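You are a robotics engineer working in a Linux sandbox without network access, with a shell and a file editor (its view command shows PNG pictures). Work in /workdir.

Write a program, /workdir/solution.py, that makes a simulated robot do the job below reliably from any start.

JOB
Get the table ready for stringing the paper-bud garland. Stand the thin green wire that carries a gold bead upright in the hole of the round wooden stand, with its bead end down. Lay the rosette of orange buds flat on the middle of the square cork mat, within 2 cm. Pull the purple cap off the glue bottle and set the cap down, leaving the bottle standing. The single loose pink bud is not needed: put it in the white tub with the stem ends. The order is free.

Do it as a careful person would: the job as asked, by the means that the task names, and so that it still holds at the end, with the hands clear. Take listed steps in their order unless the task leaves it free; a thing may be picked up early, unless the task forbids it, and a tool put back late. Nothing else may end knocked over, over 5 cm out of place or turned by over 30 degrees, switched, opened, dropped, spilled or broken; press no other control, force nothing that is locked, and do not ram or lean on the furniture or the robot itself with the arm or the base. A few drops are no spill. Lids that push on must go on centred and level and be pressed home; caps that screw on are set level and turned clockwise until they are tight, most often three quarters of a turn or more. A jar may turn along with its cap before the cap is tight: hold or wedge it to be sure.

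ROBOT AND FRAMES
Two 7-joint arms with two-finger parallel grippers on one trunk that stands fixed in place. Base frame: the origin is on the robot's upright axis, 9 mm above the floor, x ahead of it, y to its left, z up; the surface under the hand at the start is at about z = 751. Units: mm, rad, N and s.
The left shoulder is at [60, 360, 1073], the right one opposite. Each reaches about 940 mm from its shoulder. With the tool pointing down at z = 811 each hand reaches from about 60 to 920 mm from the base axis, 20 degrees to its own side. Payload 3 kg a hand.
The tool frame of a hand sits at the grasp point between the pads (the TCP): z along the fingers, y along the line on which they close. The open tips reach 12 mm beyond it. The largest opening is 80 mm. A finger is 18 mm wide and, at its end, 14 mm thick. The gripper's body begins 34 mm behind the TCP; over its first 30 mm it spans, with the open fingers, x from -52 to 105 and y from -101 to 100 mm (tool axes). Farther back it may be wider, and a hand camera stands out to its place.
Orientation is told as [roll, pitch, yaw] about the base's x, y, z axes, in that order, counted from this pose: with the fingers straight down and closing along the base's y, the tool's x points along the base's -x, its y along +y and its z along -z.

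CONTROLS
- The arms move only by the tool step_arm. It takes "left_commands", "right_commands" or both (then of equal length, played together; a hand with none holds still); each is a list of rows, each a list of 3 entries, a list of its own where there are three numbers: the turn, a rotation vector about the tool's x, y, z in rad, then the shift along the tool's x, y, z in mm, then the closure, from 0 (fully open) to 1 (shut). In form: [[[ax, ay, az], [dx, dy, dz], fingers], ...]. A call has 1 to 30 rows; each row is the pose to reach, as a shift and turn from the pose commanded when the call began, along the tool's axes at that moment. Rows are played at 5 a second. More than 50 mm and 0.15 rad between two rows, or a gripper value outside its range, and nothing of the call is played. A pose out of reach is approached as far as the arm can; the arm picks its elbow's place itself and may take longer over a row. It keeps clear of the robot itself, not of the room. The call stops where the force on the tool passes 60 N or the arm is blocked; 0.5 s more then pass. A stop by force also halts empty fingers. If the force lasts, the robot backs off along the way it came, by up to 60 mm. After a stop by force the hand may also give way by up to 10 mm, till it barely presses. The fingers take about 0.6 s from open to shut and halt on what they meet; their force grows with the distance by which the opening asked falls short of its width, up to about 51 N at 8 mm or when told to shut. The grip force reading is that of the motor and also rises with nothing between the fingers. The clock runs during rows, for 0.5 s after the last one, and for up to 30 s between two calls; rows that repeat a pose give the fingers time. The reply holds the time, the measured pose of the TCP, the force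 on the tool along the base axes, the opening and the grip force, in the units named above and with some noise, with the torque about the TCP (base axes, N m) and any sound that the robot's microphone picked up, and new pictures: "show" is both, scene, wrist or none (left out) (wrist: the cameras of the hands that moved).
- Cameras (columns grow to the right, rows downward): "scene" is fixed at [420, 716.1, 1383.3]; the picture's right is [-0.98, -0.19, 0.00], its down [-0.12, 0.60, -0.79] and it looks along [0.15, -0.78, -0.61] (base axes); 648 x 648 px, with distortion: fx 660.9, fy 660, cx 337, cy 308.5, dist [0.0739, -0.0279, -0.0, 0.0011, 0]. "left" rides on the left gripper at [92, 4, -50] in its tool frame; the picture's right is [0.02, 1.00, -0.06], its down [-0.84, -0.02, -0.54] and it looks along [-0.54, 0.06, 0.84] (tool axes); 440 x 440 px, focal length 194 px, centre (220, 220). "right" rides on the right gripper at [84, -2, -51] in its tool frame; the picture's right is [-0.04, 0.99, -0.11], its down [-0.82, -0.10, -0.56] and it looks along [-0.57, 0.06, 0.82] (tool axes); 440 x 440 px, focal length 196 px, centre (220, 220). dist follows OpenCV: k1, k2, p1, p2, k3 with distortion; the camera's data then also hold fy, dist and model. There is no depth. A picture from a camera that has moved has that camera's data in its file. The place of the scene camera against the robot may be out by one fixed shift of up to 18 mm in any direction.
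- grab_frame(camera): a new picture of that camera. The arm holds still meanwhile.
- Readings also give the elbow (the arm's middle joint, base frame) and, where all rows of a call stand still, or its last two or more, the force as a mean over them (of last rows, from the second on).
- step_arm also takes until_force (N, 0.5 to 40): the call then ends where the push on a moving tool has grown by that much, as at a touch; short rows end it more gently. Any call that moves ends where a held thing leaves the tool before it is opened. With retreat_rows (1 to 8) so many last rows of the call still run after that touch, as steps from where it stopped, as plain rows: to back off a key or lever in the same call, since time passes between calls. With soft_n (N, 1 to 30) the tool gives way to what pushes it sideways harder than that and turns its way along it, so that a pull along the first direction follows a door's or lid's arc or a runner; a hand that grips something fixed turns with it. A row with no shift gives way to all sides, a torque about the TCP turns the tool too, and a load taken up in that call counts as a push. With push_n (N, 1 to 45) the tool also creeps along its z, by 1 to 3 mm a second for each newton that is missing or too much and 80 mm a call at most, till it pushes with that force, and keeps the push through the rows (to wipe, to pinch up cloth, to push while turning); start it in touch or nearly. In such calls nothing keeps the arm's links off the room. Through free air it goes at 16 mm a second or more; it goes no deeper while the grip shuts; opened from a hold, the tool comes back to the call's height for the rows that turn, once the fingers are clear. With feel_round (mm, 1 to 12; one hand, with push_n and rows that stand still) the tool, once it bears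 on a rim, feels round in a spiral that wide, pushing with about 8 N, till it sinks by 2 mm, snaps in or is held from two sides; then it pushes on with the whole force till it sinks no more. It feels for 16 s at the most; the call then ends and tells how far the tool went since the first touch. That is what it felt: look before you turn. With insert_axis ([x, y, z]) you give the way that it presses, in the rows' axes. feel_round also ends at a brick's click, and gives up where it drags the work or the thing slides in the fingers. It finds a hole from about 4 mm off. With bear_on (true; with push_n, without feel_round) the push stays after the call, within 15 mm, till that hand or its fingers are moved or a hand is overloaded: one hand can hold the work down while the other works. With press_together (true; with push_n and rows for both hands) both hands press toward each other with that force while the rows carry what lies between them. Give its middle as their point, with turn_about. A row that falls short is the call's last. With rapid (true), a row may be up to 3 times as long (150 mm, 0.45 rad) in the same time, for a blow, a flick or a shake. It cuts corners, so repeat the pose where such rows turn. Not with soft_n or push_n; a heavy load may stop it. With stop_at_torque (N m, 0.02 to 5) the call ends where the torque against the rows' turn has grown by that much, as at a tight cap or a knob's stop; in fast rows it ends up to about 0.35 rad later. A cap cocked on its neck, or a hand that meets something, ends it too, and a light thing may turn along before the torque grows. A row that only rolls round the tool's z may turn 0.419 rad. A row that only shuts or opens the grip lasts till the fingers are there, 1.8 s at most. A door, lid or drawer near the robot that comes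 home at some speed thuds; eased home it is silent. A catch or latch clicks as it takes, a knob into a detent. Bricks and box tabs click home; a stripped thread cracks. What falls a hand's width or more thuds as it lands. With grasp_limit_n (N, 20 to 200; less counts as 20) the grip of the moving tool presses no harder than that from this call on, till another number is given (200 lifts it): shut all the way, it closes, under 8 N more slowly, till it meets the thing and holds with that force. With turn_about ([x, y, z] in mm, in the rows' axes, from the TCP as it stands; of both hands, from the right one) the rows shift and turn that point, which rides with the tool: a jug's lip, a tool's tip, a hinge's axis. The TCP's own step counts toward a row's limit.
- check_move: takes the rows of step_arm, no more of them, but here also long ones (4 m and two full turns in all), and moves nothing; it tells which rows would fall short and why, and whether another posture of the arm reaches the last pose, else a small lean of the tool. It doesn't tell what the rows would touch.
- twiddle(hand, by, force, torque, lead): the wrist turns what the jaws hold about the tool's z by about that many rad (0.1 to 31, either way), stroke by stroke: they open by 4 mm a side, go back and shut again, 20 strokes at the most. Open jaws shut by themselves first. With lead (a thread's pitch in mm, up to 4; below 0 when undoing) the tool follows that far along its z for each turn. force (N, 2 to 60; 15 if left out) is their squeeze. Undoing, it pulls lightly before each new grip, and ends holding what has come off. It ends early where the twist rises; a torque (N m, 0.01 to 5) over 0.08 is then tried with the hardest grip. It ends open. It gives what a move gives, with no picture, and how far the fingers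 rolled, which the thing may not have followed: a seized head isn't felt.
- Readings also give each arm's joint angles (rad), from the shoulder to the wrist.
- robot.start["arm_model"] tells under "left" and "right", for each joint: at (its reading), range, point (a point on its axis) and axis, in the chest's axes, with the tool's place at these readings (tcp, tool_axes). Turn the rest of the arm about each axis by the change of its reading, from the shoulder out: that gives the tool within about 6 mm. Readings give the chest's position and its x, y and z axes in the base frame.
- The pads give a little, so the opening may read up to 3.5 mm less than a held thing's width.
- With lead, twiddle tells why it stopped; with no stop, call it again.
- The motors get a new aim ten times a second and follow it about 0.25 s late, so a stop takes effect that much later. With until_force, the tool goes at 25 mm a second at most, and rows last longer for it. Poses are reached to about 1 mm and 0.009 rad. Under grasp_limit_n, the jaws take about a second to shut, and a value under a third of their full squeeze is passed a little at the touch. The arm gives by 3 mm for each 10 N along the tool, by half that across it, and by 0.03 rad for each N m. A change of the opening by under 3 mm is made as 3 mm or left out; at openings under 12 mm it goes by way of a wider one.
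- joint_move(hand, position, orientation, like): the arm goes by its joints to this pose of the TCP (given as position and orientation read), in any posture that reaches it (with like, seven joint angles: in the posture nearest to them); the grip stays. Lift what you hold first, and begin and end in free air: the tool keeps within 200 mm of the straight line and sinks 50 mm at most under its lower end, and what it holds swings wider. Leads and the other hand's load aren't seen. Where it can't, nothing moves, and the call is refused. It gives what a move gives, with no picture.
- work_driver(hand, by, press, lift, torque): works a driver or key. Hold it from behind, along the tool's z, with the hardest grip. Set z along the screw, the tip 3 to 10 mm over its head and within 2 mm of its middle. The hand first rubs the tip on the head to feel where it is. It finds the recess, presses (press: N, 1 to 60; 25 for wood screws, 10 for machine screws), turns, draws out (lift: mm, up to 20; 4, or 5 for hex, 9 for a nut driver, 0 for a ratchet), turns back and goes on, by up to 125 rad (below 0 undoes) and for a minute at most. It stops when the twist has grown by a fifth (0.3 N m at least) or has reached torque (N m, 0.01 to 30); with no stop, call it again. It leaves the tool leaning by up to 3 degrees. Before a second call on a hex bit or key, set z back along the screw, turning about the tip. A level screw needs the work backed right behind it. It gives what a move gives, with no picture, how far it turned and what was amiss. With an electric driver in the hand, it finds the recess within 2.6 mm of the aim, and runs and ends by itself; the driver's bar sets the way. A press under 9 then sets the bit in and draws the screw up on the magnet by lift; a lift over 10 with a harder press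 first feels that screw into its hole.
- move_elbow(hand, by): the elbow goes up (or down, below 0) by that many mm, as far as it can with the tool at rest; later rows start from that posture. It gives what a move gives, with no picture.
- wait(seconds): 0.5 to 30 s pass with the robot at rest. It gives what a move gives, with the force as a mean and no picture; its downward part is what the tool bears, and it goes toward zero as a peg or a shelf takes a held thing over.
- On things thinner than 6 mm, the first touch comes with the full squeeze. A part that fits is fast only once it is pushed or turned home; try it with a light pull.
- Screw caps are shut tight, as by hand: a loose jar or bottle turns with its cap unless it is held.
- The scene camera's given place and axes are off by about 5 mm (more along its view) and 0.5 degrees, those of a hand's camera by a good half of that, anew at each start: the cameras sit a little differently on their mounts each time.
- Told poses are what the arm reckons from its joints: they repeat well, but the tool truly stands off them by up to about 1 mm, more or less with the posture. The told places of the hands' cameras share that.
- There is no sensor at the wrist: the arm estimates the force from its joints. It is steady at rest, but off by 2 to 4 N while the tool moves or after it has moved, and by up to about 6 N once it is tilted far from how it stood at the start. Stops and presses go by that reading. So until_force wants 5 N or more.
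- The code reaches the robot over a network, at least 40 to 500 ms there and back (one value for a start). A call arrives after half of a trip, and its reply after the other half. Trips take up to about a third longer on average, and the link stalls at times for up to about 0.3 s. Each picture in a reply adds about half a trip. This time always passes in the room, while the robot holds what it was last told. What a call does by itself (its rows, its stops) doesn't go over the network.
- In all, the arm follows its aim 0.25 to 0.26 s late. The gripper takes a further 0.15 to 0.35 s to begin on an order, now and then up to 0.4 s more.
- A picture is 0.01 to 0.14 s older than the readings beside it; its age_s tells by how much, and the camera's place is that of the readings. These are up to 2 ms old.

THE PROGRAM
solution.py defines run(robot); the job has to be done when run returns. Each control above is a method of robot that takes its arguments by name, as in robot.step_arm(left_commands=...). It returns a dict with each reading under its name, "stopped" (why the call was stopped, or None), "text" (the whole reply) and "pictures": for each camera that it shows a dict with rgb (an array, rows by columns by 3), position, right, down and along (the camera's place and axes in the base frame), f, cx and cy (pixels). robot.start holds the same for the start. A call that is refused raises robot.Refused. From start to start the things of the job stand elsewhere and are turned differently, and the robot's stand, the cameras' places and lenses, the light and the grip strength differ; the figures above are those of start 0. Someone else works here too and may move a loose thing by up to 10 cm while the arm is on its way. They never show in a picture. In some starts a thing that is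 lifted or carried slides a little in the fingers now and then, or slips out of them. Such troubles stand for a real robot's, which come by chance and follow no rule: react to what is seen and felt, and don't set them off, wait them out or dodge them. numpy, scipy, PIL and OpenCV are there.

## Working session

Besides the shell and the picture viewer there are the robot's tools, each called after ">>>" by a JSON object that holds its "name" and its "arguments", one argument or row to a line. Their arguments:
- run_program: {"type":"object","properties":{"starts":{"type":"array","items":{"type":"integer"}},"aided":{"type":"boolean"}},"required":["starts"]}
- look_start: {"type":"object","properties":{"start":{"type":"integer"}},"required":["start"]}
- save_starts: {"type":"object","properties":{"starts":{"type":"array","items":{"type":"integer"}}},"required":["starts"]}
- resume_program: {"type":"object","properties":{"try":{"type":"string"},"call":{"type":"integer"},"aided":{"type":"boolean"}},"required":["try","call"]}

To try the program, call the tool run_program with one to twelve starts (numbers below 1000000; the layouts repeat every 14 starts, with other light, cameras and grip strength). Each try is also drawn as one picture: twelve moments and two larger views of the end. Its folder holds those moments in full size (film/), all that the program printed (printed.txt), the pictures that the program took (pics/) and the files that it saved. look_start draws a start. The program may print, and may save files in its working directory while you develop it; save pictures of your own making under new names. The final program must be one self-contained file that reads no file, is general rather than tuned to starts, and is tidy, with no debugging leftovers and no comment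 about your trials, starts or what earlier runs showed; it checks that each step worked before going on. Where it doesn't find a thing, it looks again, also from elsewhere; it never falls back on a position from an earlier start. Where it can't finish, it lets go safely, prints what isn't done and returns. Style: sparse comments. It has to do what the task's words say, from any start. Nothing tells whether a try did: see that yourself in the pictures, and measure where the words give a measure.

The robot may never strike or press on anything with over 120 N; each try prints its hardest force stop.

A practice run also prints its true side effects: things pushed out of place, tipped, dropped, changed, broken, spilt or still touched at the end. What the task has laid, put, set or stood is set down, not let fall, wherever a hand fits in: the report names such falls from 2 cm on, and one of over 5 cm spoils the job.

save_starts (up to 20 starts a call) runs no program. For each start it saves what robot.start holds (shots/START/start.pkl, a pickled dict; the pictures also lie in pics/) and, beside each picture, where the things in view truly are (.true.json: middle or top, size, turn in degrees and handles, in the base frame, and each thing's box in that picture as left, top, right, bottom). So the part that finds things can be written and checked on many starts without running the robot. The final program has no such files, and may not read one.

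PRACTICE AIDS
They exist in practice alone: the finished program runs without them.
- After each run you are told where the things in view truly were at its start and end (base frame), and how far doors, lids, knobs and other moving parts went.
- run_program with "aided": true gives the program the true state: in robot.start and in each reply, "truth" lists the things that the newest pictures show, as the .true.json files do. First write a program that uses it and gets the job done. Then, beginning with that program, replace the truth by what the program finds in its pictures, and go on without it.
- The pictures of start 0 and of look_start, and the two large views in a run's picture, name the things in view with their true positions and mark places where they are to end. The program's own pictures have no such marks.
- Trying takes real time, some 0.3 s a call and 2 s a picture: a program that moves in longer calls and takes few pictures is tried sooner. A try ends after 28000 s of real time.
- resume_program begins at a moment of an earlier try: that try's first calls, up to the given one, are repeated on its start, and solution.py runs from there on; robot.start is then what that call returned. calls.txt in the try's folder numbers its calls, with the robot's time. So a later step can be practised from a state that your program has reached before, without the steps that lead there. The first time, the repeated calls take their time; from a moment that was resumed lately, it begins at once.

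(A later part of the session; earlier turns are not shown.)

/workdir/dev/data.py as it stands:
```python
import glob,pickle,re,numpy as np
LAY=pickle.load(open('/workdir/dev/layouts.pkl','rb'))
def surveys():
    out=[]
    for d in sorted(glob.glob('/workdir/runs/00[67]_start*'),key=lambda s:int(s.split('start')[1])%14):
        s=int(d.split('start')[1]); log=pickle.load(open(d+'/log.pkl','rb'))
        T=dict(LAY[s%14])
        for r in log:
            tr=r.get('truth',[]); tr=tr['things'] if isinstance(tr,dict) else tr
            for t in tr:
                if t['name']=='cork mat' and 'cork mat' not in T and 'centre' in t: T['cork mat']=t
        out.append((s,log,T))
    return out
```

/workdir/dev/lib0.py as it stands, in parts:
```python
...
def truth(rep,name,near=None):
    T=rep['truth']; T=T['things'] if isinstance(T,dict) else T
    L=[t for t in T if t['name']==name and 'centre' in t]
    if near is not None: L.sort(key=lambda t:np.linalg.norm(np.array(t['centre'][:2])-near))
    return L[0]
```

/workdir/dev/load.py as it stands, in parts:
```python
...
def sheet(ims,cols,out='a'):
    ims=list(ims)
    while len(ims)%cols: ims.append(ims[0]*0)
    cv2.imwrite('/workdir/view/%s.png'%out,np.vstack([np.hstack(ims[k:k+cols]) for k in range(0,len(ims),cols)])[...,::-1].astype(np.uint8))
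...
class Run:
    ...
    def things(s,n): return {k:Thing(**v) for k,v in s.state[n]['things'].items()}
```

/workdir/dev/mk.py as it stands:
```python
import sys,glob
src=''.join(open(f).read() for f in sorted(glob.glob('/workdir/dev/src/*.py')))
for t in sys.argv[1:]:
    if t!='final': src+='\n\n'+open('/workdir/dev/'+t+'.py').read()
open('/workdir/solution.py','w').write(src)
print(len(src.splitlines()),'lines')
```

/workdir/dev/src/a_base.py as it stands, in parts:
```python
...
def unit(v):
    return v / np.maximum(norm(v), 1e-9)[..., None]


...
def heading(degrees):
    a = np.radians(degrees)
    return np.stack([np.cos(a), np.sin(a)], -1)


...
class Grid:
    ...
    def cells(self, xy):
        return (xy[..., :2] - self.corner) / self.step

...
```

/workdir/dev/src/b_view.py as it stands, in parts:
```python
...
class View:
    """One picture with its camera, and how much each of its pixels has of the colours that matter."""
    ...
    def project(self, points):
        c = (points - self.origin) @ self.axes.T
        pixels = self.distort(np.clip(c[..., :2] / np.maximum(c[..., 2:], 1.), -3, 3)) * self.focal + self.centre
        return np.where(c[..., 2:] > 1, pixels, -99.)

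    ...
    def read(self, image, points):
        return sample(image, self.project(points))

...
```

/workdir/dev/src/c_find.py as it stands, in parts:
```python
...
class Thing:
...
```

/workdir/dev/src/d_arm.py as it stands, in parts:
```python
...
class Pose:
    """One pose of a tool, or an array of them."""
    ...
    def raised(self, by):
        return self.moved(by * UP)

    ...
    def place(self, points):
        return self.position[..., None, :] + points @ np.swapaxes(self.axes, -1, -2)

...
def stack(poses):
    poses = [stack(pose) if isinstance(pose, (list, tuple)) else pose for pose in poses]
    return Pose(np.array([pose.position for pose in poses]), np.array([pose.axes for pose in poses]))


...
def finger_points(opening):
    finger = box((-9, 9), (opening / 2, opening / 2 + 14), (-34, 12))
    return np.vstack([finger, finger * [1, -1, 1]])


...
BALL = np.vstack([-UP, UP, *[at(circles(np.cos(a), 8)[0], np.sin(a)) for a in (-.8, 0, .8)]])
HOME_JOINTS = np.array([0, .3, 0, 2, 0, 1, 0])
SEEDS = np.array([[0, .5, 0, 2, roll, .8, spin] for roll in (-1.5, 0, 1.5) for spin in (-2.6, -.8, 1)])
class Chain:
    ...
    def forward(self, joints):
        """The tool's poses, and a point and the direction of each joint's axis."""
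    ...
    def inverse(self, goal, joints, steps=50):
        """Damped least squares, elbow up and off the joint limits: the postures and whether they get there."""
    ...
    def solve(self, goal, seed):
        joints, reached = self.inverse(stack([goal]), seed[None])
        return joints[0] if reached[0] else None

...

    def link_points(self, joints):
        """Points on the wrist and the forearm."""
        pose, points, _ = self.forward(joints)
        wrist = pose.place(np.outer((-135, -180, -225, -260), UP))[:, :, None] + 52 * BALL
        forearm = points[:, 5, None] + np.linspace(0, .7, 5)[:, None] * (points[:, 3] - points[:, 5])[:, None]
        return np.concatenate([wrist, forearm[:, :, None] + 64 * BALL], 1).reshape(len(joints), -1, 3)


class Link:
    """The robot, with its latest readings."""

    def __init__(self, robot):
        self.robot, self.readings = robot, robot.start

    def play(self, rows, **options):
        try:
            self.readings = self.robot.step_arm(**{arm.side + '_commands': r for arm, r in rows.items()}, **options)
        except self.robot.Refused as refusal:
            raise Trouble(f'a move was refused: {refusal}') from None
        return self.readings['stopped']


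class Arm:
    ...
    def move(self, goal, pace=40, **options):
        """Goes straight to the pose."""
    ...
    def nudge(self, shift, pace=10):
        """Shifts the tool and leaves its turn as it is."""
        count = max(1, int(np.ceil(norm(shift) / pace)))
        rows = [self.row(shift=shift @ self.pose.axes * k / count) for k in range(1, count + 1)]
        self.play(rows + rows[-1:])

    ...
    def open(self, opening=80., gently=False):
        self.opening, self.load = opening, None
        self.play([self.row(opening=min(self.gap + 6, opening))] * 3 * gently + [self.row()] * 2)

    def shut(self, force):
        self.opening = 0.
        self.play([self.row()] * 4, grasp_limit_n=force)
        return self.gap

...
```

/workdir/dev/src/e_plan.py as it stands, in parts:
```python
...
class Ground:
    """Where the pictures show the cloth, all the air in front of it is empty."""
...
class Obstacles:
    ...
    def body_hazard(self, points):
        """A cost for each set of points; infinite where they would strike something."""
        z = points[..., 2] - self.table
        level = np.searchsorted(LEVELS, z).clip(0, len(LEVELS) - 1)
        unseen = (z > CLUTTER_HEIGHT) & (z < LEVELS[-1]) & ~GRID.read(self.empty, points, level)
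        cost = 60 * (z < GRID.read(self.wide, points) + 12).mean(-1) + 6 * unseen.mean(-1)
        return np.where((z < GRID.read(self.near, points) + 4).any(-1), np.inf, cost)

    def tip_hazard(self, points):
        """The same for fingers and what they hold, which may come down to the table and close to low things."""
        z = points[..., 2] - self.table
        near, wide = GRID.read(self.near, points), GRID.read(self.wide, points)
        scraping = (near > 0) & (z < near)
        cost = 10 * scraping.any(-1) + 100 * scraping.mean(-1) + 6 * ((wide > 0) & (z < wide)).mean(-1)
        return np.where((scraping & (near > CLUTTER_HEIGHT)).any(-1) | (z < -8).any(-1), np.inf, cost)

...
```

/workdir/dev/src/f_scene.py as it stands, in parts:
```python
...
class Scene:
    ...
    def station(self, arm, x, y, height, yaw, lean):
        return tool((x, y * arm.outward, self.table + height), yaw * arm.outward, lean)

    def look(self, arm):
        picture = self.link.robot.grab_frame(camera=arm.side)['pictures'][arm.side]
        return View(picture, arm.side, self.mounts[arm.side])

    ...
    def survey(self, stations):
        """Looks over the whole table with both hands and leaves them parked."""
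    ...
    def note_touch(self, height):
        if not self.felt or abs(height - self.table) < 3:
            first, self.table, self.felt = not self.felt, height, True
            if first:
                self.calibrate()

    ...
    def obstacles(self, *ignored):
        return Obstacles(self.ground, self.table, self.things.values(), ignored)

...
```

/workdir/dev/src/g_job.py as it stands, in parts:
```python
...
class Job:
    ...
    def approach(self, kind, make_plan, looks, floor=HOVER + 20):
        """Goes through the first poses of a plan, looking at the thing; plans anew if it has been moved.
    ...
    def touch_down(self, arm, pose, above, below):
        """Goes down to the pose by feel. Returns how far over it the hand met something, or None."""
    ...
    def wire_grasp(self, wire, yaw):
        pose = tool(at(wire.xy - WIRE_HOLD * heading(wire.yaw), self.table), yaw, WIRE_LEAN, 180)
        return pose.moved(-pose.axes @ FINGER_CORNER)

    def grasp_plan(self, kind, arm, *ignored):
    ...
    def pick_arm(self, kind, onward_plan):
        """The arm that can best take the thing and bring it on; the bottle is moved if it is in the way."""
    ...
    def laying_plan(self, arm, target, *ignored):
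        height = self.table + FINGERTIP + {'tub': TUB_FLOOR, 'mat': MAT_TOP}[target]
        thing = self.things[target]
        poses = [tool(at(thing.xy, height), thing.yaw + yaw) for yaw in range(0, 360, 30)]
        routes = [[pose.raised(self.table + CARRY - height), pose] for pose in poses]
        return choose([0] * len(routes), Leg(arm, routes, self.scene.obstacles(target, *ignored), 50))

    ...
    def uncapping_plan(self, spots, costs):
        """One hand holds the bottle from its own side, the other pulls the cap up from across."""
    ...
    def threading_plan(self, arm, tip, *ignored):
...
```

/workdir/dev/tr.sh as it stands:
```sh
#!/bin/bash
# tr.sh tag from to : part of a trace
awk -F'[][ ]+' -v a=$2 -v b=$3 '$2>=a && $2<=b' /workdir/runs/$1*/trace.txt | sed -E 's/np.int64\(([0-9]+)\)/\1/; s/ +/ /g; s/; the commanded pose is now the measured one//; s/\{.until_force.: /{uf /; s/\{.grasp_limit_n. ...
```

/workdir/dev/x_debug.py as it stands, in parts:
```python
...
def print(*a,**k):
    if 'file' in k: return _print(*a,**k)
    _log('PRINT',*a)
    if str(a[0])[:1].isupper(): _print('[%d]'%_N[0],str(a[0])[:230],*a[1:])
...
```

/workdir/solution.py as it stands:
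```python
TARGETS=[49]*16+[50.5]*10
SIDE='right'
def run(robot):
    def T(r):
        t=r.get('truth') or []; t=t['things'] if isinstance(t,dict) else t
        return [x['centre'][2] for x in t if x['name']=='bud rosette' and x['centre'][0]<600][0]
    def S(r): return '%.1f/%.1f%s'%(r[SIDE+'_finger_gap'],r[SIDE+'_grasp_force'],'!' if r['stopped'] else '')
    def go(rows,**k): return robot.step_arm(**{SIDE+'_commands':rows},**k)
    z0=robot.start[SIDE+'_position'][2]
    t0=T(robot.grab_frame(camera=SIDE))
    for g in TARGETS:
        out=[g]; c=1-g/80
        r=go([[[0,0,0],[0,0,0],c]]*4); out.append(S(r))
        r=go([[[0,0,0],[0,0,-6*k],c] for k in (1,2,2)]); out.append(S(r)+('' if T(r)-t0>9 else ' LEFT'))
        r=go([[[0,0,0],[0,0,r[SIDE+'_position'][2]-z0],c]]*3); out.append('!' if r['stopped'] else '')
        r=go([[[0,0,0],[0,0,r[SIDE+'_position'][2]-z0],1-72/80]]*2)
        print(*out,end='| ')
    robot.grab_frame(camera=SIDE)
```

```bash
cd /workdir
dev/tr.sh 011_start4 108 121; echo; dev/tr.sh 011_start5 108 120 140 | grep -v "pic '"; echo;  dev/tr.sh 011_start5 146 169 150| grep -v "pic '"
```

```text
108 r 4 {gl 30} [ 642.3 -230.4 888.3] gap 10.5 21.9 F [-0.8 -3.7 0.8] q [ 0.1 0.4 0.1 2. 0.6 0.8 -2. ] 
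108 truth cap [642.0, -230.0, 882.0] 83.0 1 
108 < cap_rest_plan right ('right', 42.3, 27, [-0.0, 0.8, 0.0, 1.7, -0.7, 0.5, 1.4]) (0.1s)
109 r 17 [ 642.3 -230. 919.9] gap 10.5 22.1 F [-0.7 -2.2 -1.7] q [ 0.1 0.3 0.1 2. 0.6 0.8 -1.9] heard: pop
109 truth cap [642.0, -230.0, 913.0] 83.0 1 
110 pic 'left'}
111 r 16 [ 722. -327.6 969.8] gap 10.5 21.9 F [-1.6 -1.8 0.9] q [ 0.3 0.4 -0.3 1.8 0.1 0.8 -0.2] 
111 truth cap [721.0, -328.0, 964.0] -2.0 19 inhand [1.7 0.2 5.6]
112 r 15 [ 780. -381.4 826.7] gap 10.5 21.5 F [ 0.3 -1.7 -0.3] q [ 0.5 0.8 -0.5 1.7 0.1 0.4 0.9] 
112 truth cap [780.0, -382.0, 820.0] -56.0 1 inhand [ 2.5 -0.4 6.2]
113 r 3 [ 779.2 -380.2 804. ] gap 10.5 21.8 F [ 0.9 -0.5 -0.6] q [ 0.5 0.9 -0.5 1.7 0.1 0.4 0.9] 
113 truth cap [779.0, -381.0, 798.0] -56.0 1 inhand [ 2.1 -0.7 5.6]
114 r 14 {uf 5} [ 785.4 -378.3 796.3] gap 10.5 22.2 F [-1.1 -1.7 -0.1] q [ 0.4 0.9 -0.5 1.7 0.1 0.3 0.9] stopped in row 11 (right hand): the arm was blocked
114 truth bottle [645.0, -229.0, 829.0] 83.0 1 
114 truth cap [786.0, -379.0, 790.0] -56.0 1 inhand [ 1.9 -0.2 6.1]
114 PRINT Could not take the cap off the bottle: the right hand stopped in row 11 (right hand): the arm was blocked.
114 >> recover
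115 l 5 [ 643.6 -228.2 829.1] gap 62.2 0.1 F [ 2.9 -0.9 -2.3] q [0.4 1.2 0.3 1.2 1.9 0.9 0.6] 
115 truth bottle [644.0, -229.0, 828.0] 83.0 0 
115 truth cap [786.0, -378.0, 791.0] -56.0 1 inhand [2. 0.4 5.5]
116 l 4 [ 639.3 -183.4 832.8] gap 62.2 0.0 F [ 1.5 -1.3 -2.4] q [0.3 1.1 0.4 1.4 1.9 0.9 0.5] 
116 truth bottle [644.0, -229.0, 828.0] 83.0 1 
117 l 4 [ 639.5 -183.5 917.2] gap 62.2 0.1 F [ 1.5 -0.6 -1.9] q [0.3 0.9 0.4 1.5 1.9 0.9 0.6] 
117 truth bottle [644.0, -229.0, 828.0] 83.0 0 
118 r 3 [ 780. -380.8 828.5] gap 10.5 21.6 F [ 1. -1.8 0. ] q [ 0.5 0.8 -0.5 1.7 0.1 0.4 0.9] 
118 truth cap [780.0, -381.0, 822.0] -56.0 1 inhand [ 2.6 -0.1 6. ]
119 r 3 [ 780. -379.6 803.9] gap 10.5 22.4 F [ 0.9 -0.9 -0.5] q [ 0.5 0.9 -0.5 1.7 0.1 0.3 0.9] 
119 truth cap [780.0, -380.0, 798.0] -56.0 1 inhand [ 2.3 -0.3 5.5]
120 r 14 {uf 5} [ 789.7 -378.3 798.1] gap 10.5 21.9 F [ 1.6 -1. 0. ] q [ 0.4 0.9 -0.5 1.7 0.1 0.3 0.9] stopped in row 14 (right hand): the arm was blocked (forearm on som
120 truth bottle [647.0, -228.0, 829.0] 84.0 3 
120 truth cap [790.0, -379.0, 792.0] -56.0 2 inhand [ 2.1 -0.5 5.8]
120 table 766.9000000000001 {'left': array([ 2.5, 2.5, 1.8, 0. , -0. , 0. ]), 'right': array([ 0. , -0.3, 0.9, 0. , 0. , -0. ])}

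108 r 4 {gl 30} [492.8 -19.3 890.1] gap 9.9 32.3 F [-0.3 -2.2 1.2] q [ 0.4 0.3 0.2 2.3 0.8 0.5 -1.7] 
108 < cap_rest_plan right ('right', 19.8, 5, [0.5, 0.2, 0.1, 2.5, 2.0, 0.1, -2.2]) (0.1s)
109 r 17 [492.3 -19.6 922.4] gap 9.9 32.3 F [-1.5 -2.4 1.4] q [ 0.4 0.2 0.2 2.3 0.7 0.5 -1.6] heard: pop
109 truth cap [492.0, -19.0, 916.0] -79.0 0 
111 r 17 [ 459.8 -179.6 827.4] gap 9.9 32.4 F [-1.5 -0.5 1.4] q [ 0.6 0.2 0. 2.5 2. 0.1 -2.2] 
111 truth cap [460.0, -179.0, 821.0] -130.0 0 inhand [2.2 0.3 6. ]
112 r 3 [ 459.8 -180.1 805.2] gap 9.9 32.2 F [-1.6 -1.2 2.8] q [ 0.6 0.3 -0. 2.5 2.1 0.1 -2.3] 
112 truth cap [460.0, -180.0, 799.0] -129.0 0 inhand [ 2.4 -0. 5.7]
113 r 14 {uf 5} [ 459.9 -180.1 786. ] gap 9.9 32.0 F [-1.1 -1.4 3.4] q [ 0.6 0.4 -0.1 2.4 2.2 0.2 -2.4] TOUCH
113 truth cap [460.0, -180.0, 780.0] -129.0 0 inhand [2.4 0. 5.5]
113 < touch_down right 0.20000000000004547 (10.1s)
114 r 5 [ 459.9 -180.1 786. ] gap 28.1 0.0 F [-1. -1.2 2.4] q [ 0.6 0.4 -0.1 2.4 2.2 0.2 -2.4] 
115 r 4 [ 446.1 -194.2 826.6] gap 28.1 0.0 F [-0.5 -2.4 1.5] q [ 0.6 0.2 -0. 2.6 2. 0.1 -2.3] 
116 r 4 [ 446.3 -193.6 918.4] gap 28.1 0.1 F [-0.1 -1.7 1.7] q [ 0.5 -0.1 0. 2.8 1.1 0.1 -1.3] 
117 < locate cap None (0.0s)
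118 r 3 [ 446.8 -193.7 958. ] gap 28.1 0.0 F [-1.3 -1.3 1.1] q [ 0.4 -0.3 0.1 2.8 0.8 0.2 -1. ] 
119 < locate cap None (0.0s)
119 PRINT Could not take the cap off the bottle: the cap is not where it was.
119 >> recover
120 r 5 [ 446.9 -193.7 957.9] gap 52.9 0.0 F [-1.4 -1.4 1. ] q [ 0.4 -0.3 0.1 2.8 0.8 0.2 -1. ] 

146 r 8 [ 639.8 -199.6 823.2] gap 11.5 18.5 F [ 0.8 -1.6 1.7] q [ 0.3 0.5 0. 2. -0. 0.6 -2.9] 
146 truth cap [643.0, -199.0, 823.0] -131.0 2 inhand [ 3.2 -0.6 0.2]
147 r 3 [ 640.5 -199.7 799.8] gap 11.5 19.1 F [ 0.7 -0.7 2.2] q [ 0.2 0.6 0. 2. -0. 0.6 -2.9] 
147 truth cap [644.0, -200.0, 799.0] -132.0 1 inhand [3.5 0.3 0.8]
148 r 14 {uf 5} [ 641.7 -199.5 780.5] gap 11.3 18.3 F [-0.6 -1.1 1.2] q [ 0.2 0.6 0. 2. -0. 0.5 -2.9] TOUCH
148 truth cap [645.0, -199.0, 780.0] -132.0 1 inhand [ 3.3 -0.5 0.5]
148 < touch_down right 0.0 (7.0s)
149 r 5 [ 640.7 -200.1 780.6] gap 29.2 0.0 F [-0.5 -1. 0.7] q [ 0.2 0.6 0. 2. -0. 0.5 -2.9] 
149 truth cap [644.0, -200.0, 780.0] -131.0 0 
150 r 4 [ 640.7 -200.3 826.2] gap 29.2 0.1 F [ 0.5 -0.3 1.7] q [ 0.2 0.5 0. 2. -0. 0.6 -2.8] 
151 r 4 [ 640.2 -199.9 918.4] gap 29.2 0.0 F [0.7 0.4 0.5] q [ 0.2 0.4 0.1 2. -0. 0.8 -2.8] 
152 < locate cap ([643.0, -200.2], -173.3, 0, 1.0) (0.0s)
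152 >> stand_wire
152 < grasp_plan wire left ('left', 26.8, 0, [0.7, -0.2, -0.0, 2.8, -1.4, 0.4, -1.1]) (0.0s)
152 < threading_plan left wire ('left', 16.6, 4, [0.4, 0.6, -0.0, 1.6, 1.0, 1.4, -2.3]) (0.1s)
152 < grasp_plan wire right ('right', 19.7, 0, [1.0, 0.2, 0.0, 2.3, -1.1, 0.5, -1.3]) (0.0s)
152 < threading_plan right wire ('right', 14.3, 31, [0.2, 0.6, -0.0, 1.7, 0.8, 1.6, -2.5]) (0.1s)
152 < grasp_plan wire right ('right', 19.7, 0, [1.0, 0.2, 0.0, 2.3, -1.1, 0.5, -1.3]) (0.0s)
153 r 13 [369.7 127. 921.4] gap 23.2 0.1 F [-1.2 0.6 1.8] q [ 1. 0.2 0.1 2.3 -1.1 0.6 -1.2] 
154 r 2 [371.4 126.7 921.9] gap 23.2 0.0 F [-1.1 0.4 1.8] q [ 1. 0.2 0.1 2.3 -1.1 0.6 -1.2] 
155 < locate wire ([444.5, 134.3], 5.5, 0, 1.0) (0.0s)
156 r 4 [371.8 127.5 832.8] gap 23.2 0.1 F [ 0.6 -0.7 1.9] q [ 1. 0.4 0. 2.2 -1.3 0.5 -1. ] 
157 < locate wire ([443.5, 133.9], 5.5, 0, 1.0) (0.0s)
158 r 4 [370.4 127.1 792.5] gap 23.2 0.0 F [-1.3 -0.7 1.9] q [ 1. 0.5 0. 2.1 -1.4 0.5 -0.9] 
159 r 8 {uf 5} [369.6 126.3 783.3] gap 23.2 0.1 F [-1. -0.7 2. ] q [ 1. 0.6 0. 2.1 -1.4 0.5 -0.9] TOUCH
159 < touch_down right -0.19201245862734595 (4.0s)
160 r 2 [369.7 126.3 784.2] gap 23.2 0.1 F [-0.6 -0.9 1.7] q [ 1. 0.6 0. 2.1 -1.4 0.5 -0.9] 
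161 r 4 {gl 200} [370.2 127.1 784.9] gap 0.0 42.2 F [ 0.7 -0.3 3.1] q [ 1. 0.6 0. 2.1 -1.4 0.5 -0.9] 
161 truth wire [394.0, 132.0, 772.0] -74.0 93 
162 r 5 [369.8 126.3 829.4] gap 0.0 42.0 F [-0.3 -0.4 0. ] q [ 1. 0.5 0. 2.2 -1.4 0.5 -1. ] 
162 truth wire [382.0, 125.0, 772.0] -89.0 93 inhand [-23.1 2.4 53.9]
162 < threading_plan right ('right', 16.7, 24, [0.2, 0.4, -0.0, 2.0, 1.3, 1.0, -2.3]) (0.1s)
163 r 17 [ 476.3 12.3 1008.9] gap 0.0 42.8 F [-0.9 -0.7 1.3] q [ 0.7 0.1 0. 2.1 0. 0.9 -1.8] 
164 r 17 [ 627.6 -116.4 930. ] gap 0.0 42.2 F [-1.8 -4.8 2. ] q [ 0.3 0.4 -0.2 2. 1.4 1.1 -2.3] 
165 r 2 [ 629.1 -115.1 931.3] gap 0.0 41.7 F [-1.3 -4.9 1.6] q [ 0.3 0.4 -0.2 2. 1.4 1.1 -2.3] 
166 < locate stand ([584.5, -77.7], 0.0, 0, 0.82) (0.1s)
167 r 5 [570.6 -89.6 919.9] gap 0.0 42.1 F [-2.1 -4. 1.4] q [ 0.4 0.3 -0.1 2.2 1.5 1. -2.4] 
168 r 20 {uf 5} [570.6 -89.3 879.8] gap 0.0 42.0 F [-2.7 -4. 1.1] q [ 0.4 0.4 -0.1 2.2 1.5 1. -2.5] 
168 PRINT Could not stand the wire in its hole: the wire does not touch the stand.
168 >> recover
168 table 768.3079875413727 {'left': array([-0.2, 1.8, 0.1, -0. , 0. , 0. ]), 'right': array([ 0.3, 0.2, -2.3, -0. , -0. , 0. ])}
```

View /workdir/runs/011_start4/film.png

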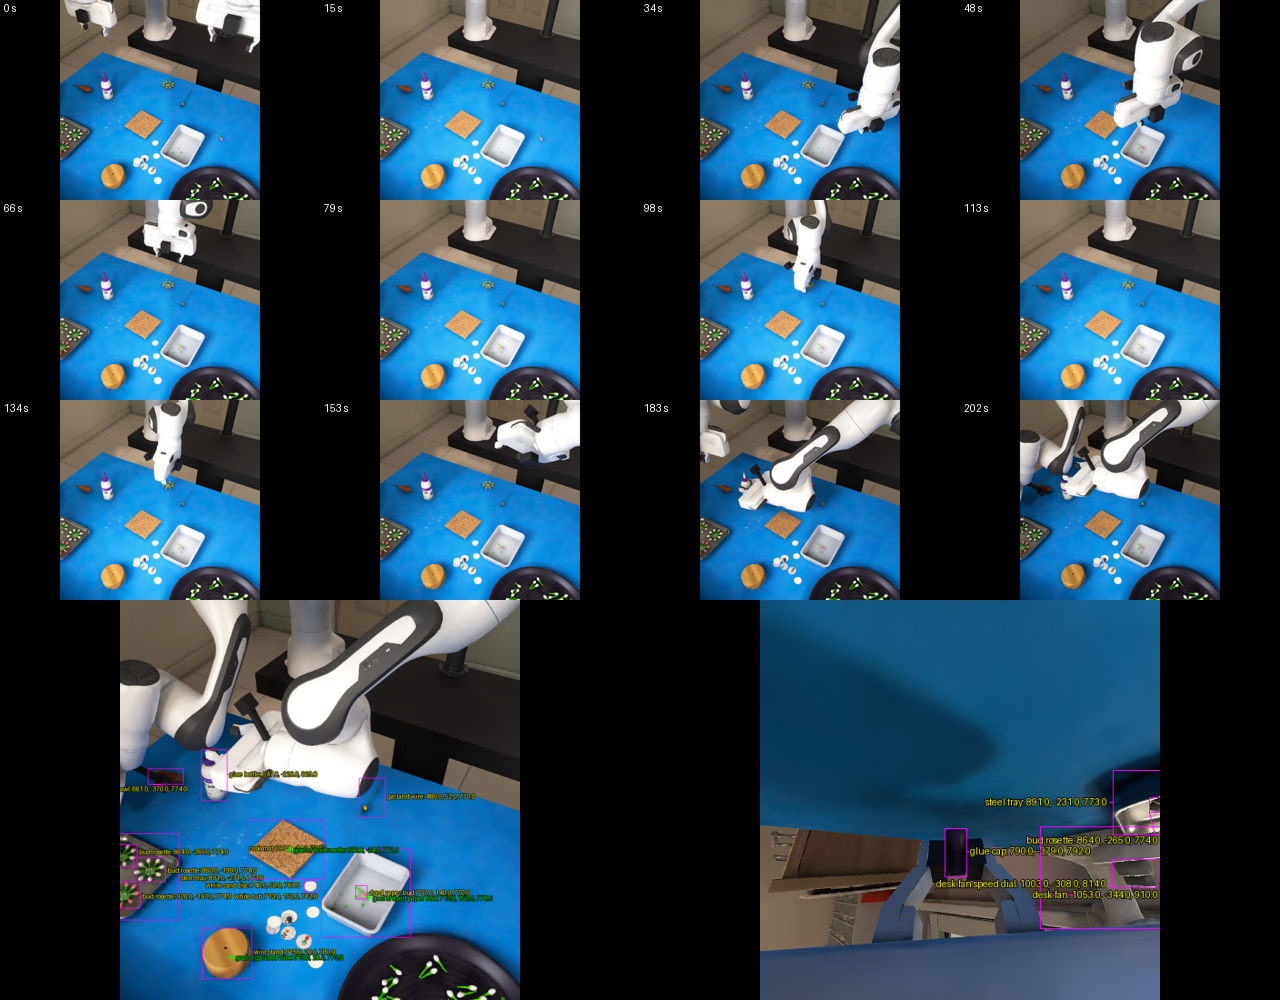

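```bash
cd /workdir
python - <<'E'
p='dev/src/d_arm.py'; s=open(p).read()
a=s.index('    def link_points'); b=s.index('class Link')
s=s[:a]+'''    def link_points(self, joints):
        """Points on the wrist and on the forearm, which runs past the wrist on one side."""
        pose, points, hinges = self.forward(joints)
        along, aside = unit(hinges[:, 4] * (self.hinges[4] @ (self.points[3] - self.points[5]))), hinges[:, 5]
        forearm = points[:, 5, None] + FOREARM[:, :1] * along[:, None] + FOREARM[:, 1:2] * aside[:, None]
        wrist = pose.place(np.outer((-135, -180, -225, -250), UP))[:, :, None] + 52 * BALL
        return np.concatenate([wrist, forearm[:, :, None] + FOREARM[:, 2, None, None] * BALL], 1).reshape(len(joints), -1, 3)


'''+s[b:]
s=s.replace("HOME_JOINTS =","""# Balls that make up the forearm: toward the elbow, to the side, radius.
FOREARM = np.array([[0, 0, 56], [0, 40, 60], [0, 78, 60], [70, 92, 40], [120, 85, 40], [180, 50, 54], [230, 0, 62]])
HOME_JOINTS =""")
open(p,'w').write(s)
E
cat > /tmp/a.py <<'E'
import sys; sys.path.insert(0,'/workdir/dev')
from load import *
import pickle
st=pickle.load(open('/workdir/shots/4/start.pkl','rb'))
class Rb: start=st
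L=Link(Rb); A={s:Arm(L,s) for s in('left','right')}
for s,a in A.items():
    _,p,h=a.chain.forward(HOME_JOINTS[None].astype(float)); print(s,p[0].round(),h[0].round(2),a.chain.low,a.chain.high)
E
python /tmp/a.py
cat > dev/x_wire.py <<'E'
def _do(self):
    self.survey(NEAR, OUTWARD, FAR, INWARD)
    arm=self.pick_arm('wire', lambda arm,*i: self.grasp_plan('wire',arm))
    R=self.link.robot
    _print(self.link.robot.r.grab_frame(camera='scene')['t'])
    out=[]
    for n,(lift,force) in enumerate([(0,200),(0,40),(-1,200),(1,40),(0,200),(0,40),(-1,40),(1.5,40)]):
        _, route = self.approach('wire', lambda: self.grasp_plan('wire', arm), 2)
        h=self.touch_down(arm, route[-1], 12, 8); z=arm.pose.position[2]
        self.scene.note_touch(self.table+h)
        if n==0:
            R.r.grab_frame(camera='scene'); _pickle.dump((arm.side,arm.joints),open('q.pkl','wb'))
        if lift: arm.nudge(lift*UP)
        z1=arm.pose.position[2]; arm.shut(force); z2=arm.pose.position[2]; p=arm.pose
        arm.move(p.raised(20),10); self.scene.look(arm); t=R.truth['wire']
        out.append('%s/%s dz %.1f %.1f gap %.1f up %.0f tilt %s'%(lift,force,z1-z,z2-z,arm.gap,t[0][2]-self.table,t[2]))
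        arm.move(p.raised(1.5),6); arm.open(24); arm.move(p.raised(130))
    _print(*out,sep='\n')
Job.do=_do
E
python dev/mk.py x_debug x_wire
```

```text
left [[  60.  360. 1073.]
 [  60.  360. 1073.]
 [ 153.  360. 1375.]
 [ 232.  360. 1350.]
 [ 574.  360. 1156.]
 [ 574.  360. 1156.]
 [ 643.  360. 1037.]] [[ 0.    0.   -1.  ]
 [-0.    1.    0.  ]
 [-0.3  -0.   -0.96]
 [-0.    1.    0.  ]
 [-0.75 -0.    0.67]
 [-0.    1.   -0.  ]
 [ 0.16  0.    0.99]] [-2.86 -1.73 -2.86  0.1  -2.86 -0.58 -3.65] [2.86 1.73 2.86 3.04 2.86 3.12 2.08]
right [[  60. -360. 1073.]
 [  60. -360. 1073.]
 [ 153. -360. 1375.]
 [ 232. -360. 1350.]
 [ 574. -360. 1156.]
 [ 574. -360. 1156.]
 [ 643. -360. 1036.]] [[ 0.    0.    1.  ]
 [ 0.    1.    0.  ]
 [ 0.3  -0.    0.96]
 [ 0.    1.   -0.  ]
 [ 0.75 -0.   -0.67]
 [ 0.    1.   -0.  ]
 [-0.16 -0.   -0.99]] [-2.86 -1.73 -2.86  0.1  -2.86 -0.58 -3.65] [2.86 1.73 2.86 3.04 2.86 3.12 2.08]
1566 lines
```

>>> {"name": "run_program", "arguments": {
  "starts": [5,9],
  "aided": true
}}

```text
start 5: the program crashed; ended at 20 s after 13 calls; force stops 0; side effects: none; picture: runs/017_start5/film.png
truly, at the start (base frame, mm): garland wire middle [403.0, 131.0, 772.0], turned -84.0 degrees; wire stand middle [585.0, -78.0, 782.0], turned -19.0 degrees; bud rosette middle [356.0, 35.0, 772.0], turned 160.0 degrees; cork mat top [617.0, 85.0, 774.0], turned -73.0 degrees; glue bottle middle [493.0, -19.0, 830.0], turned -78.0 degrees; dyed paper bud middle [522.0, 290.0, 770.0], turned -30.0 degrees; white tub middle [649.0, 270.0, 784.0], turned -87.0 degrees; glue cap middle [493.0, -19.0, 884.0], turned -78.0 degrees; awl middle [550.0, -246.0, 775.0], turned -88.0 degrees; desk fan vanes middle [948.0, -179.0, 959.0], turned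 to 0.0 degrees (shut 0.0, open 180.0); bud rosette middle [798.0, -141.0, 776.0], turned -67.0 degrees; bud rosette middle [791.0, -75.0, 776.0], turned -84.0 degrees; steel tray middle [824.0, -105.0, 775.0], turned -84.0 degrees; bud rosette middle [850.0, -70.0, 776.0], turned -50.0 degrees; cork mat middle [617.0, 85.0, 771.0], turned -70.0 degrees; desk fan speed dial middle [940.0, -174.0, 815.0], turned to 0.0 degrees (shut 0.0, open 120.0)
truly, at the end (base frame, mm): garland wire middle [403.0, 131.0, 772.0], turned -84.0 degrees; wire stand middle [585.0, -78.0, 782.0], turned -19.0 degrees; bud rosette middle [356.0, 35.0, 772.0], turned 160.0 degrees; cork mat top [617.0, 85.0, 774.0], turned -73.0 degrees; glue bottle middle [493.0, -19.0, 830.0], turned -78.0 degrees; dyed paper bud middle [522.0, 290.0, 770.0], turned -30.0 degrees; white tub middle [649.0, 270.0, 784.0], turned -87.0 degrees; awl middle [550.0, -246.0, 775.0], turned -88.0 degrees
truly, parts that move: desk fan vanes turns from 0 (shut) to 180 (open) degrees: 0 at the start, 0 to 0 on the way, 0 at the end; desk fan speed dial turns from 0 (shut) to 120 (open) degrees: 0 at the start, 0 to 0 on the way, 0 at the end
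Traceback (most recent call last):
  File "solution.py", line 1543, in run
    try: j.do()
         ~~~~^^
  File "solution.py", line 1550, in _do
    arm=self.pick_arm('wire', lambda arm,*i: self.grasp_plan('wire',arm))
  File "solution.py", line 1185, in pick_arm
    raise Trouble(f'no hand can bring the {kind} to its place')
<run_path>.Trouble: no hand can bring the wire to its place

start 9: the program crashed; ended at 20 s after 13 calls; force stops 0; side effects: none; picture: runs/017_start9/film.png
truly, at the start (base frame, mm): garland wire middle [455.0, 17.0, 764.0], turned -107.0 degrees; wire stand middle [604.0, -267.0, 774.0], turned -1.0 degrees; bud rosette middle [420.0, -132.0, 764.0], turned -96.0 degrees; cork mat top [630.0, -95.0, 766.0], turned -99.0 degrees; glue bottle middle [520.0, -74.0, 822.0], turned 98.0 degrees; dyed paper bud middle [553.0, 314.0, 763.0], turned 89.0 degrees; white tub middle [675.0, 89.0, 776.0], turned -70.0 degrees; glue cap middle [520.0, -74.0, 876.0], turned 98.0 degrees; awl middle [562.0, -418.0, 767.0], turned -95.0 degrees; desk fan vanes middle [916.0, -408.0, 951.0], turned to 0.0 degrees (shut 0.0, open 180.0); bud rosette middle [782.0, -274.0, 768.0], turned -95.0 degrees; bud rosette middle [777.0, -340.0, 768.0], turned -78.0 degrees; cork mat middle [630.0, -95.0, 763.0], turned -96.0 degrees; steel tray middle [809.0, -310.0, 767.0], turned -95.0 degrees; medium-stemmed paper bud middle [751.0, 236.0, 768.0], turned 54.0 degrees; bud rosette middle [842.0, -281.0, 768.0], turned -61.0 degrees
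truly, at the end (base frame, mm): garland wire middle [455.0, 17.0, 764.0], turned -107.0 degrees; wire stand middle [604.0, -267.0, 774.0], turned -1.0 degrees; bud rosette middle [420.0, -132.0, 764.0], turned -96.0 degrees; cork mat top [630.0, -95.0, 766.0], turned -99.0 degrees; glue bottle middle [520.0, -74.0, 822.0], turned 98.0 degrees; dyed paper bud middle [553.0, 314.0, 763.0], turned 89.0 degrees; white tub middle [675.0, 89.0, 776.0], turned -70.0 degrees; awl middle [562.0, -418.0, 767.0], turned -95.0 degrees; steel dish middle [680.0, 451.0, 773.0], turned -95.0 degrees; glue cap middle [520.0, -74.0, 876.0], turned 98.0 degrees
truly, parts that move: desk fan vanes turns from 0 (shut) to 180 (open) degrees: 0 at the start, 0 to 0 on the way, 0 at the end
Traceback (most recent call last):
  File "solution.py", line 1543, in run
    try: j.do()
         ~~~~^^
  File "solution.py", line 1550, in _do
    arm=self.pick_arm('wire', lambda arm,*i: self.grasp_plan('wire',arm))
  File "solution.py", line 1185, in pick_arm
    raise Trouble(f'no hand can bring the {kind} to its place')
<run_path>.Trouble: no hand can bring the wire to its place
```

```bash
cd /workdir && cat dev/ev1.py | head -30; cat > /tmp/a.py <<'E'
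import sys; sys.path.insert(0,'/workdir/dev')
from load import *
import pickle
ims=[]
st=pickle.load(open('/workdir/shots/4/start.pkl','rb'))
class Rb: start=st
L=Link(Rb); A={s:Arm(L,s) for s in('left','right')}
v=View(st['pictures']['scene'],'scene',np.zeros(6))
film=cv2.imread('/workdir/runs/011_start4/film.png')[600:1000,120:520,::-1]
im=cv2.resize(film,(972,972),interpolation=cv2.INTER_CUBIC).copy()
for s,q in(('left',[0.3,0.9,0.4,1.5,1.9,0.9,0.6]),('right',[0.4,0.9,-0.5,1.7,0.1,0.3,0.9])):
    c=A[s].chain; q=np.array(q)
    P=c.forward(q[None])[0][0]; goal=Pose(np.array({'left':[639.5,-183.5,917.2],'right':[789.7,-378.3,798.1]}[s]),P.axes)
    q=c.inverse(stack([goal]),q[None],9)[0]
    for p in v.project(c.link_points(q)[0]): cv2.circle(im,(int(p[0]*1.5),int(p[1]*1.5)),2,(255,0,0) if s=='left' else (0,160,0),-1)
sheet([im[:520]],1)
E
python /tmp/a.py
```

```text
from load import *
import time
def goal(T,n):
    t=T[n]; c=np.array(t['centre'][:2])
    if n=='garland wire': return c+43*heading(t['yaw']+90)
    if n=='dyed paper bud': return c-11*heading(t['yaw'])
    return c
F={'cork mat':'mat','white tub':'tub','wire stand':'stand','glue bottle':'bottle','bud rosette':'rosette','dyed paper bud':'bud','garland wire':'wire'}
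names=[n for n in F if len(sys.argv)<2 or any(a in n for a in sys.argv[1:])]
S=surveys(); V={s:[View(p,c,np.zeros(6)) for r in log for c,p in r['pictures'].items() if c!='scene'] for s,log,T in S}
for n in names:
    print(n); t0=time.time()
    for s,log,T in S:
        z=T['white tub']['foot_top_z'][0]; g=goal(T,n); row=''; bad=[]
        known={F[m]:Thing(F[m],goal(T,m),T[m]['yaw']) for m in F if m!=n}
        for k,v in enumerate(V[s]):
            L=list(KINDS[F[n]].finder(v,z,known)); good=[x for x in L if norm(x.xy-g)<22]
            b=max(good,key=lambda x:x.score,default=None)
            row+=' --' if b is None else ' %2d'%min(99,b.score*100)
            bad+=[(round(float(x.score),2),k,x.xy.round().astype(int).tolist()) for x in L if norm(x.xy-g)>=22 and x.score>.35]
        print('%3d'%s,row,sorted(bad)[::-1][:3])
    print('time/view %.3f'%((time.time()-t0)/sum(map(len,V.values()))))
```

View /workdir/view/a.png

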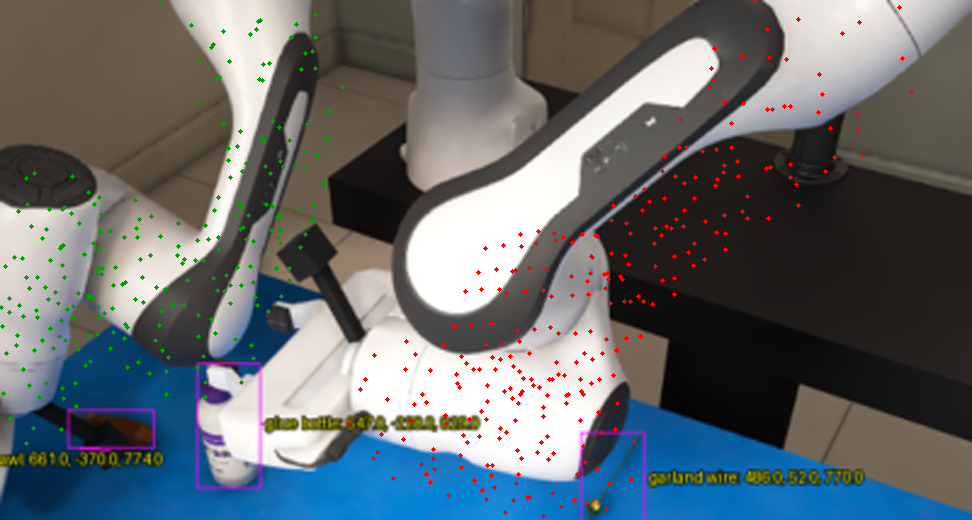

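```bash
cd /workdir && python - <<'E'
p='dev/src/d_arm.py'; s=open(p).read()
s=s.replace('''        along, aside = unit(hinges[:, 4] * (self.hinges[4] @ (self.points[3] - self.points[5]))), hinges[:, 5]
''','''        along = hinges[:, 4] * np.sign(self.hinges[4] @ (self.points[3] - self.points[5]))
        aside = hinges[:, 5] * -np.sign(self.shoulder[1])
''')
s=s.replace("toward the elbow, to the side, radius","toward the elbow, to the inner side, radius")
open(p,'w').write(s)
E
cat > dev/offline.py <<'E'
import sys; sys.path.insert(0,'/workdir/dev')
from load import *
import pickle,os
F={'cork mat':'mat','white tub':'tub','wire stand':'stand','glue bottle':'bottle','bud rosette':'rosette','dyed paper bud':'bud','garland wire':'wire'}
def _grounds():
    f='/workdir/dev/grounds.pkl'
    if not os.path.exists(f):
        out={}
        for s,log,T in surveys():
            V=[View(p,c,np.zeros(6)) for r in log for c,p in r['pictures'].items() if c!='scene']
            out[s%14]=(T,Ground(V,T['white tub']['foot_top_z'][0]).__dict__)
        pickle.dump(out,open(f,'wb'))
    return pickle.load(open(f,'rb'))
G=_grounds()
def job(lay):
    T,g=G[lay]
    class Rb: start=pickle.load(open('/workdir/shots/%d/start.pkl'%lay,'rb'))
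    j=Job(Rb); sc=j.scene; sc.table=T['white tub']['foot_top_z'][0]; sc.ground=Ground.__new__(Ground); sc.ground.__dict__.update(g)
    for n,k in F.items():
        t=T[n]; c=np.array(t['centre'][:2]); yaw=t['yaw']
        if k=='wire': yaw+=90; c=c+43*heading(yaw)
        if k=='bud': c=c-11*heading(yaw)
        sc.things[k]=Thing(k,c,yaw)
    for a in j.arms:
        P=sc.station(a,*PARKED); Rb.start[a.side+'_joint angles']=a.chain.solve(P,HOME_JOINTS); Rb.start[a.side+'_position']=P.position
    return j
def show(p): return '   -  ' if not p else '%s%5.0f'%(p.arm.side[0],p.cost)
if __name__=='__main__':
    for lay in range(14):
        j=job(lay); out=[]
        for k in('bud','rosette'): out+=[k[:3]]+[show(j.grasp_plan(k,a)) for a in j.arms]
        out+=['mat']+[show(j.laying_plan(a,'mat','rosette')) for a in j.arms]
        j.things['rosette'].xy=j.things['mat'].xy
        out+=['wire']+[show(j.grasp_plan('wire',a)) for a in j.arms]+['nb']+[show(j.grasp_plan('wire',a,'bottle')) for a in j.arms]
        out+=['thr']+[show(j.threading_plan(a,WIRE_TIP,'wire')) for a in j.arms]
        out+=['cap',show(j.uncapping_plan([j.things['bottle'].xy],[0]))]
        print('%2d'%lay,*out)
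E
python dev/offline.py
```

```text
 0 bud l    4    -   ros l   11 r   10 mat l    7 r    7 wire l   13 r   17 nb l   13 r   17 thr    -      -   cap    -  
 1 bud l   19 r   11 ros l   16 r   16 mat l    8 r    8 wire l   23 r   17 nb l   23 r   17 thr l   13 r   16 cap    -  
 2 bud l    9    -   ros l   12 r   13 mat l    7 r    7 wire    -      -   nb    -      -   thr    -   r   15 cap l   35
 3 bud l   10    -   ros l   15 r   14 mat l    8 r    8 wire    -      -   nb    -      -   thr l   14 r   16 cap l   23
 4 bud l    6    -   ros l   14 r   13 mat l    7 r    7 wire l   16 r   16 nb l   16 r   16 thr l   19 r   27 cap l   21
 5 bud l    5 r   13 ros l   16 r   16 mat l    6 r    7 wire    -      -   nb    -      -   thr l   15 r   14 cap l   24
 6 bud l    7 r    8 ros l   13 r   13 mat l    7 r    6 wire l   18 r   21 nb l   18 r   21 thr l   12 r   17 cap    -  
 7 bud l    9 r   10 ros l   16 r   18 mat l    9 r    9 wire l   25 r   24 nb l   25 r   24 thr l   13 r   13 cap l   24
 8 bud l   21 r   11 ros l   17 r   15 mat l    9 r    8 wire l   28 r   21 nb l   28 r   21 thr l   17 r   26 cap l   27
 9 bud l    5    -   ros l   14 r   13 mat l    9 r    8 wire l   19 r   15 nb l   19 r   15 thr l   14 r   13 cap r   25
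10 bud l    5 r    7 ros l   26 r   28 mat l    7 r    7 wire l   15 r   14 nb l   15 r   14 thr l   15    -   cap l   19
11 bud l    6    -   ros l   14 r   14 mat l    7 r    8 wire l   22 r   16 nb l   22 r   16 thr l   14 r   14 cap r   23
12 bud l   22    -   ros l   14 r   14 mat l    5 r    6 wire l   16 r   12 nb l   16 r   12 thr l   11 r   10 cap    -  
13 bud l   11 r   12 ros l   17 r   42 mat l   11 r   10 wire    -      -   nb    -      -   thr l   19 r   12 cap    -  
```

```bash
cd /workdir && cat > /tmp/a.py <<'E'
import sys; sys.path.insert(0,'/workdir/dev')
from offline import *
ims=[]
for lay in (2,3,5,13,7,9):
    j=job(lay); j.things['rosette'].xy=j.things['mat'].xy
    w=j.things['wire']; P=j.wire_grasp(w,w.yaw); O=j.scene.obstacles('wire','bottle')
    pts=P.place(HAND_POINTS); z=pts[:,2]-j.table; bad=z<GRID.read(O.near,pts)+4
    print(lay,w.xy,w.yaw,'hand',O.body_hazard(pts),O.tip_hazard(P.place(finger_points(24))),bad.sum(),HAND_POINTS[bad][:2],(pts[bad]-[0,0,j.table])[:2],'minz',z.min())
    im=cv2.applyColorMap((j.scene.obstacles().near*5).clip(0,255).astype(np.uint8),cv2.COLORMAP_VIRIDIS)[...,::-1].copy()
    for p in GRID.cells(pts[z<45]): im[int(p[1]),int(p[0])]=(255,0,0)
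    ims.append(cv2.resize(im[::-1,:260].transpose(1,0,2)[::-1],None,fx=1.05,fy=1.05))
sheet(ims,3)
E
python /tmp/a.py
```

```text
2 [506.53  49.87] -15.0 hand inf 0.0 2 [[-32.    78.56 -34.  ]
 [-32.   101.   -34.  ]] [[371.04   4.85  24.49]
 [365.23 -16.83  24.49]] minz 13.017207274198654
3 [497.72  81.6 ] -14.0 hand inf 0.0 5 [[-32.    56.11 -34.  ]
 [-32.    78.56 -34.  ]] [[368.46  56.    24.49]
 [363.03  34.22  24.49]] minz 13.017207274198654
5 [445.76 135.49] 6.0 hand inf 0.0 1 [[-10.67  78.56 -34.  ]] [[352.78  46.73  36.73]] minz 13.017207274198654
13 [344.21  -2.8 ] 11.0 hand inf 0.0 4 [[ -32.   -101.    -34.  ]
 [ -32.    -78.56  -34.  ]] [[207.9   73.6   24.49]
 [212.19  51.57  24.49]] minz 13.017207274198654
7 [390.47 -38.73] -9.0 hand 4.2893617021276595 0.0 0 [] [] minz 13.017207274198654
9 [496.12   4.43] -17.0 hand 0.8425531914893618 0.0 0 [] [] minz 13.017207274198654
```

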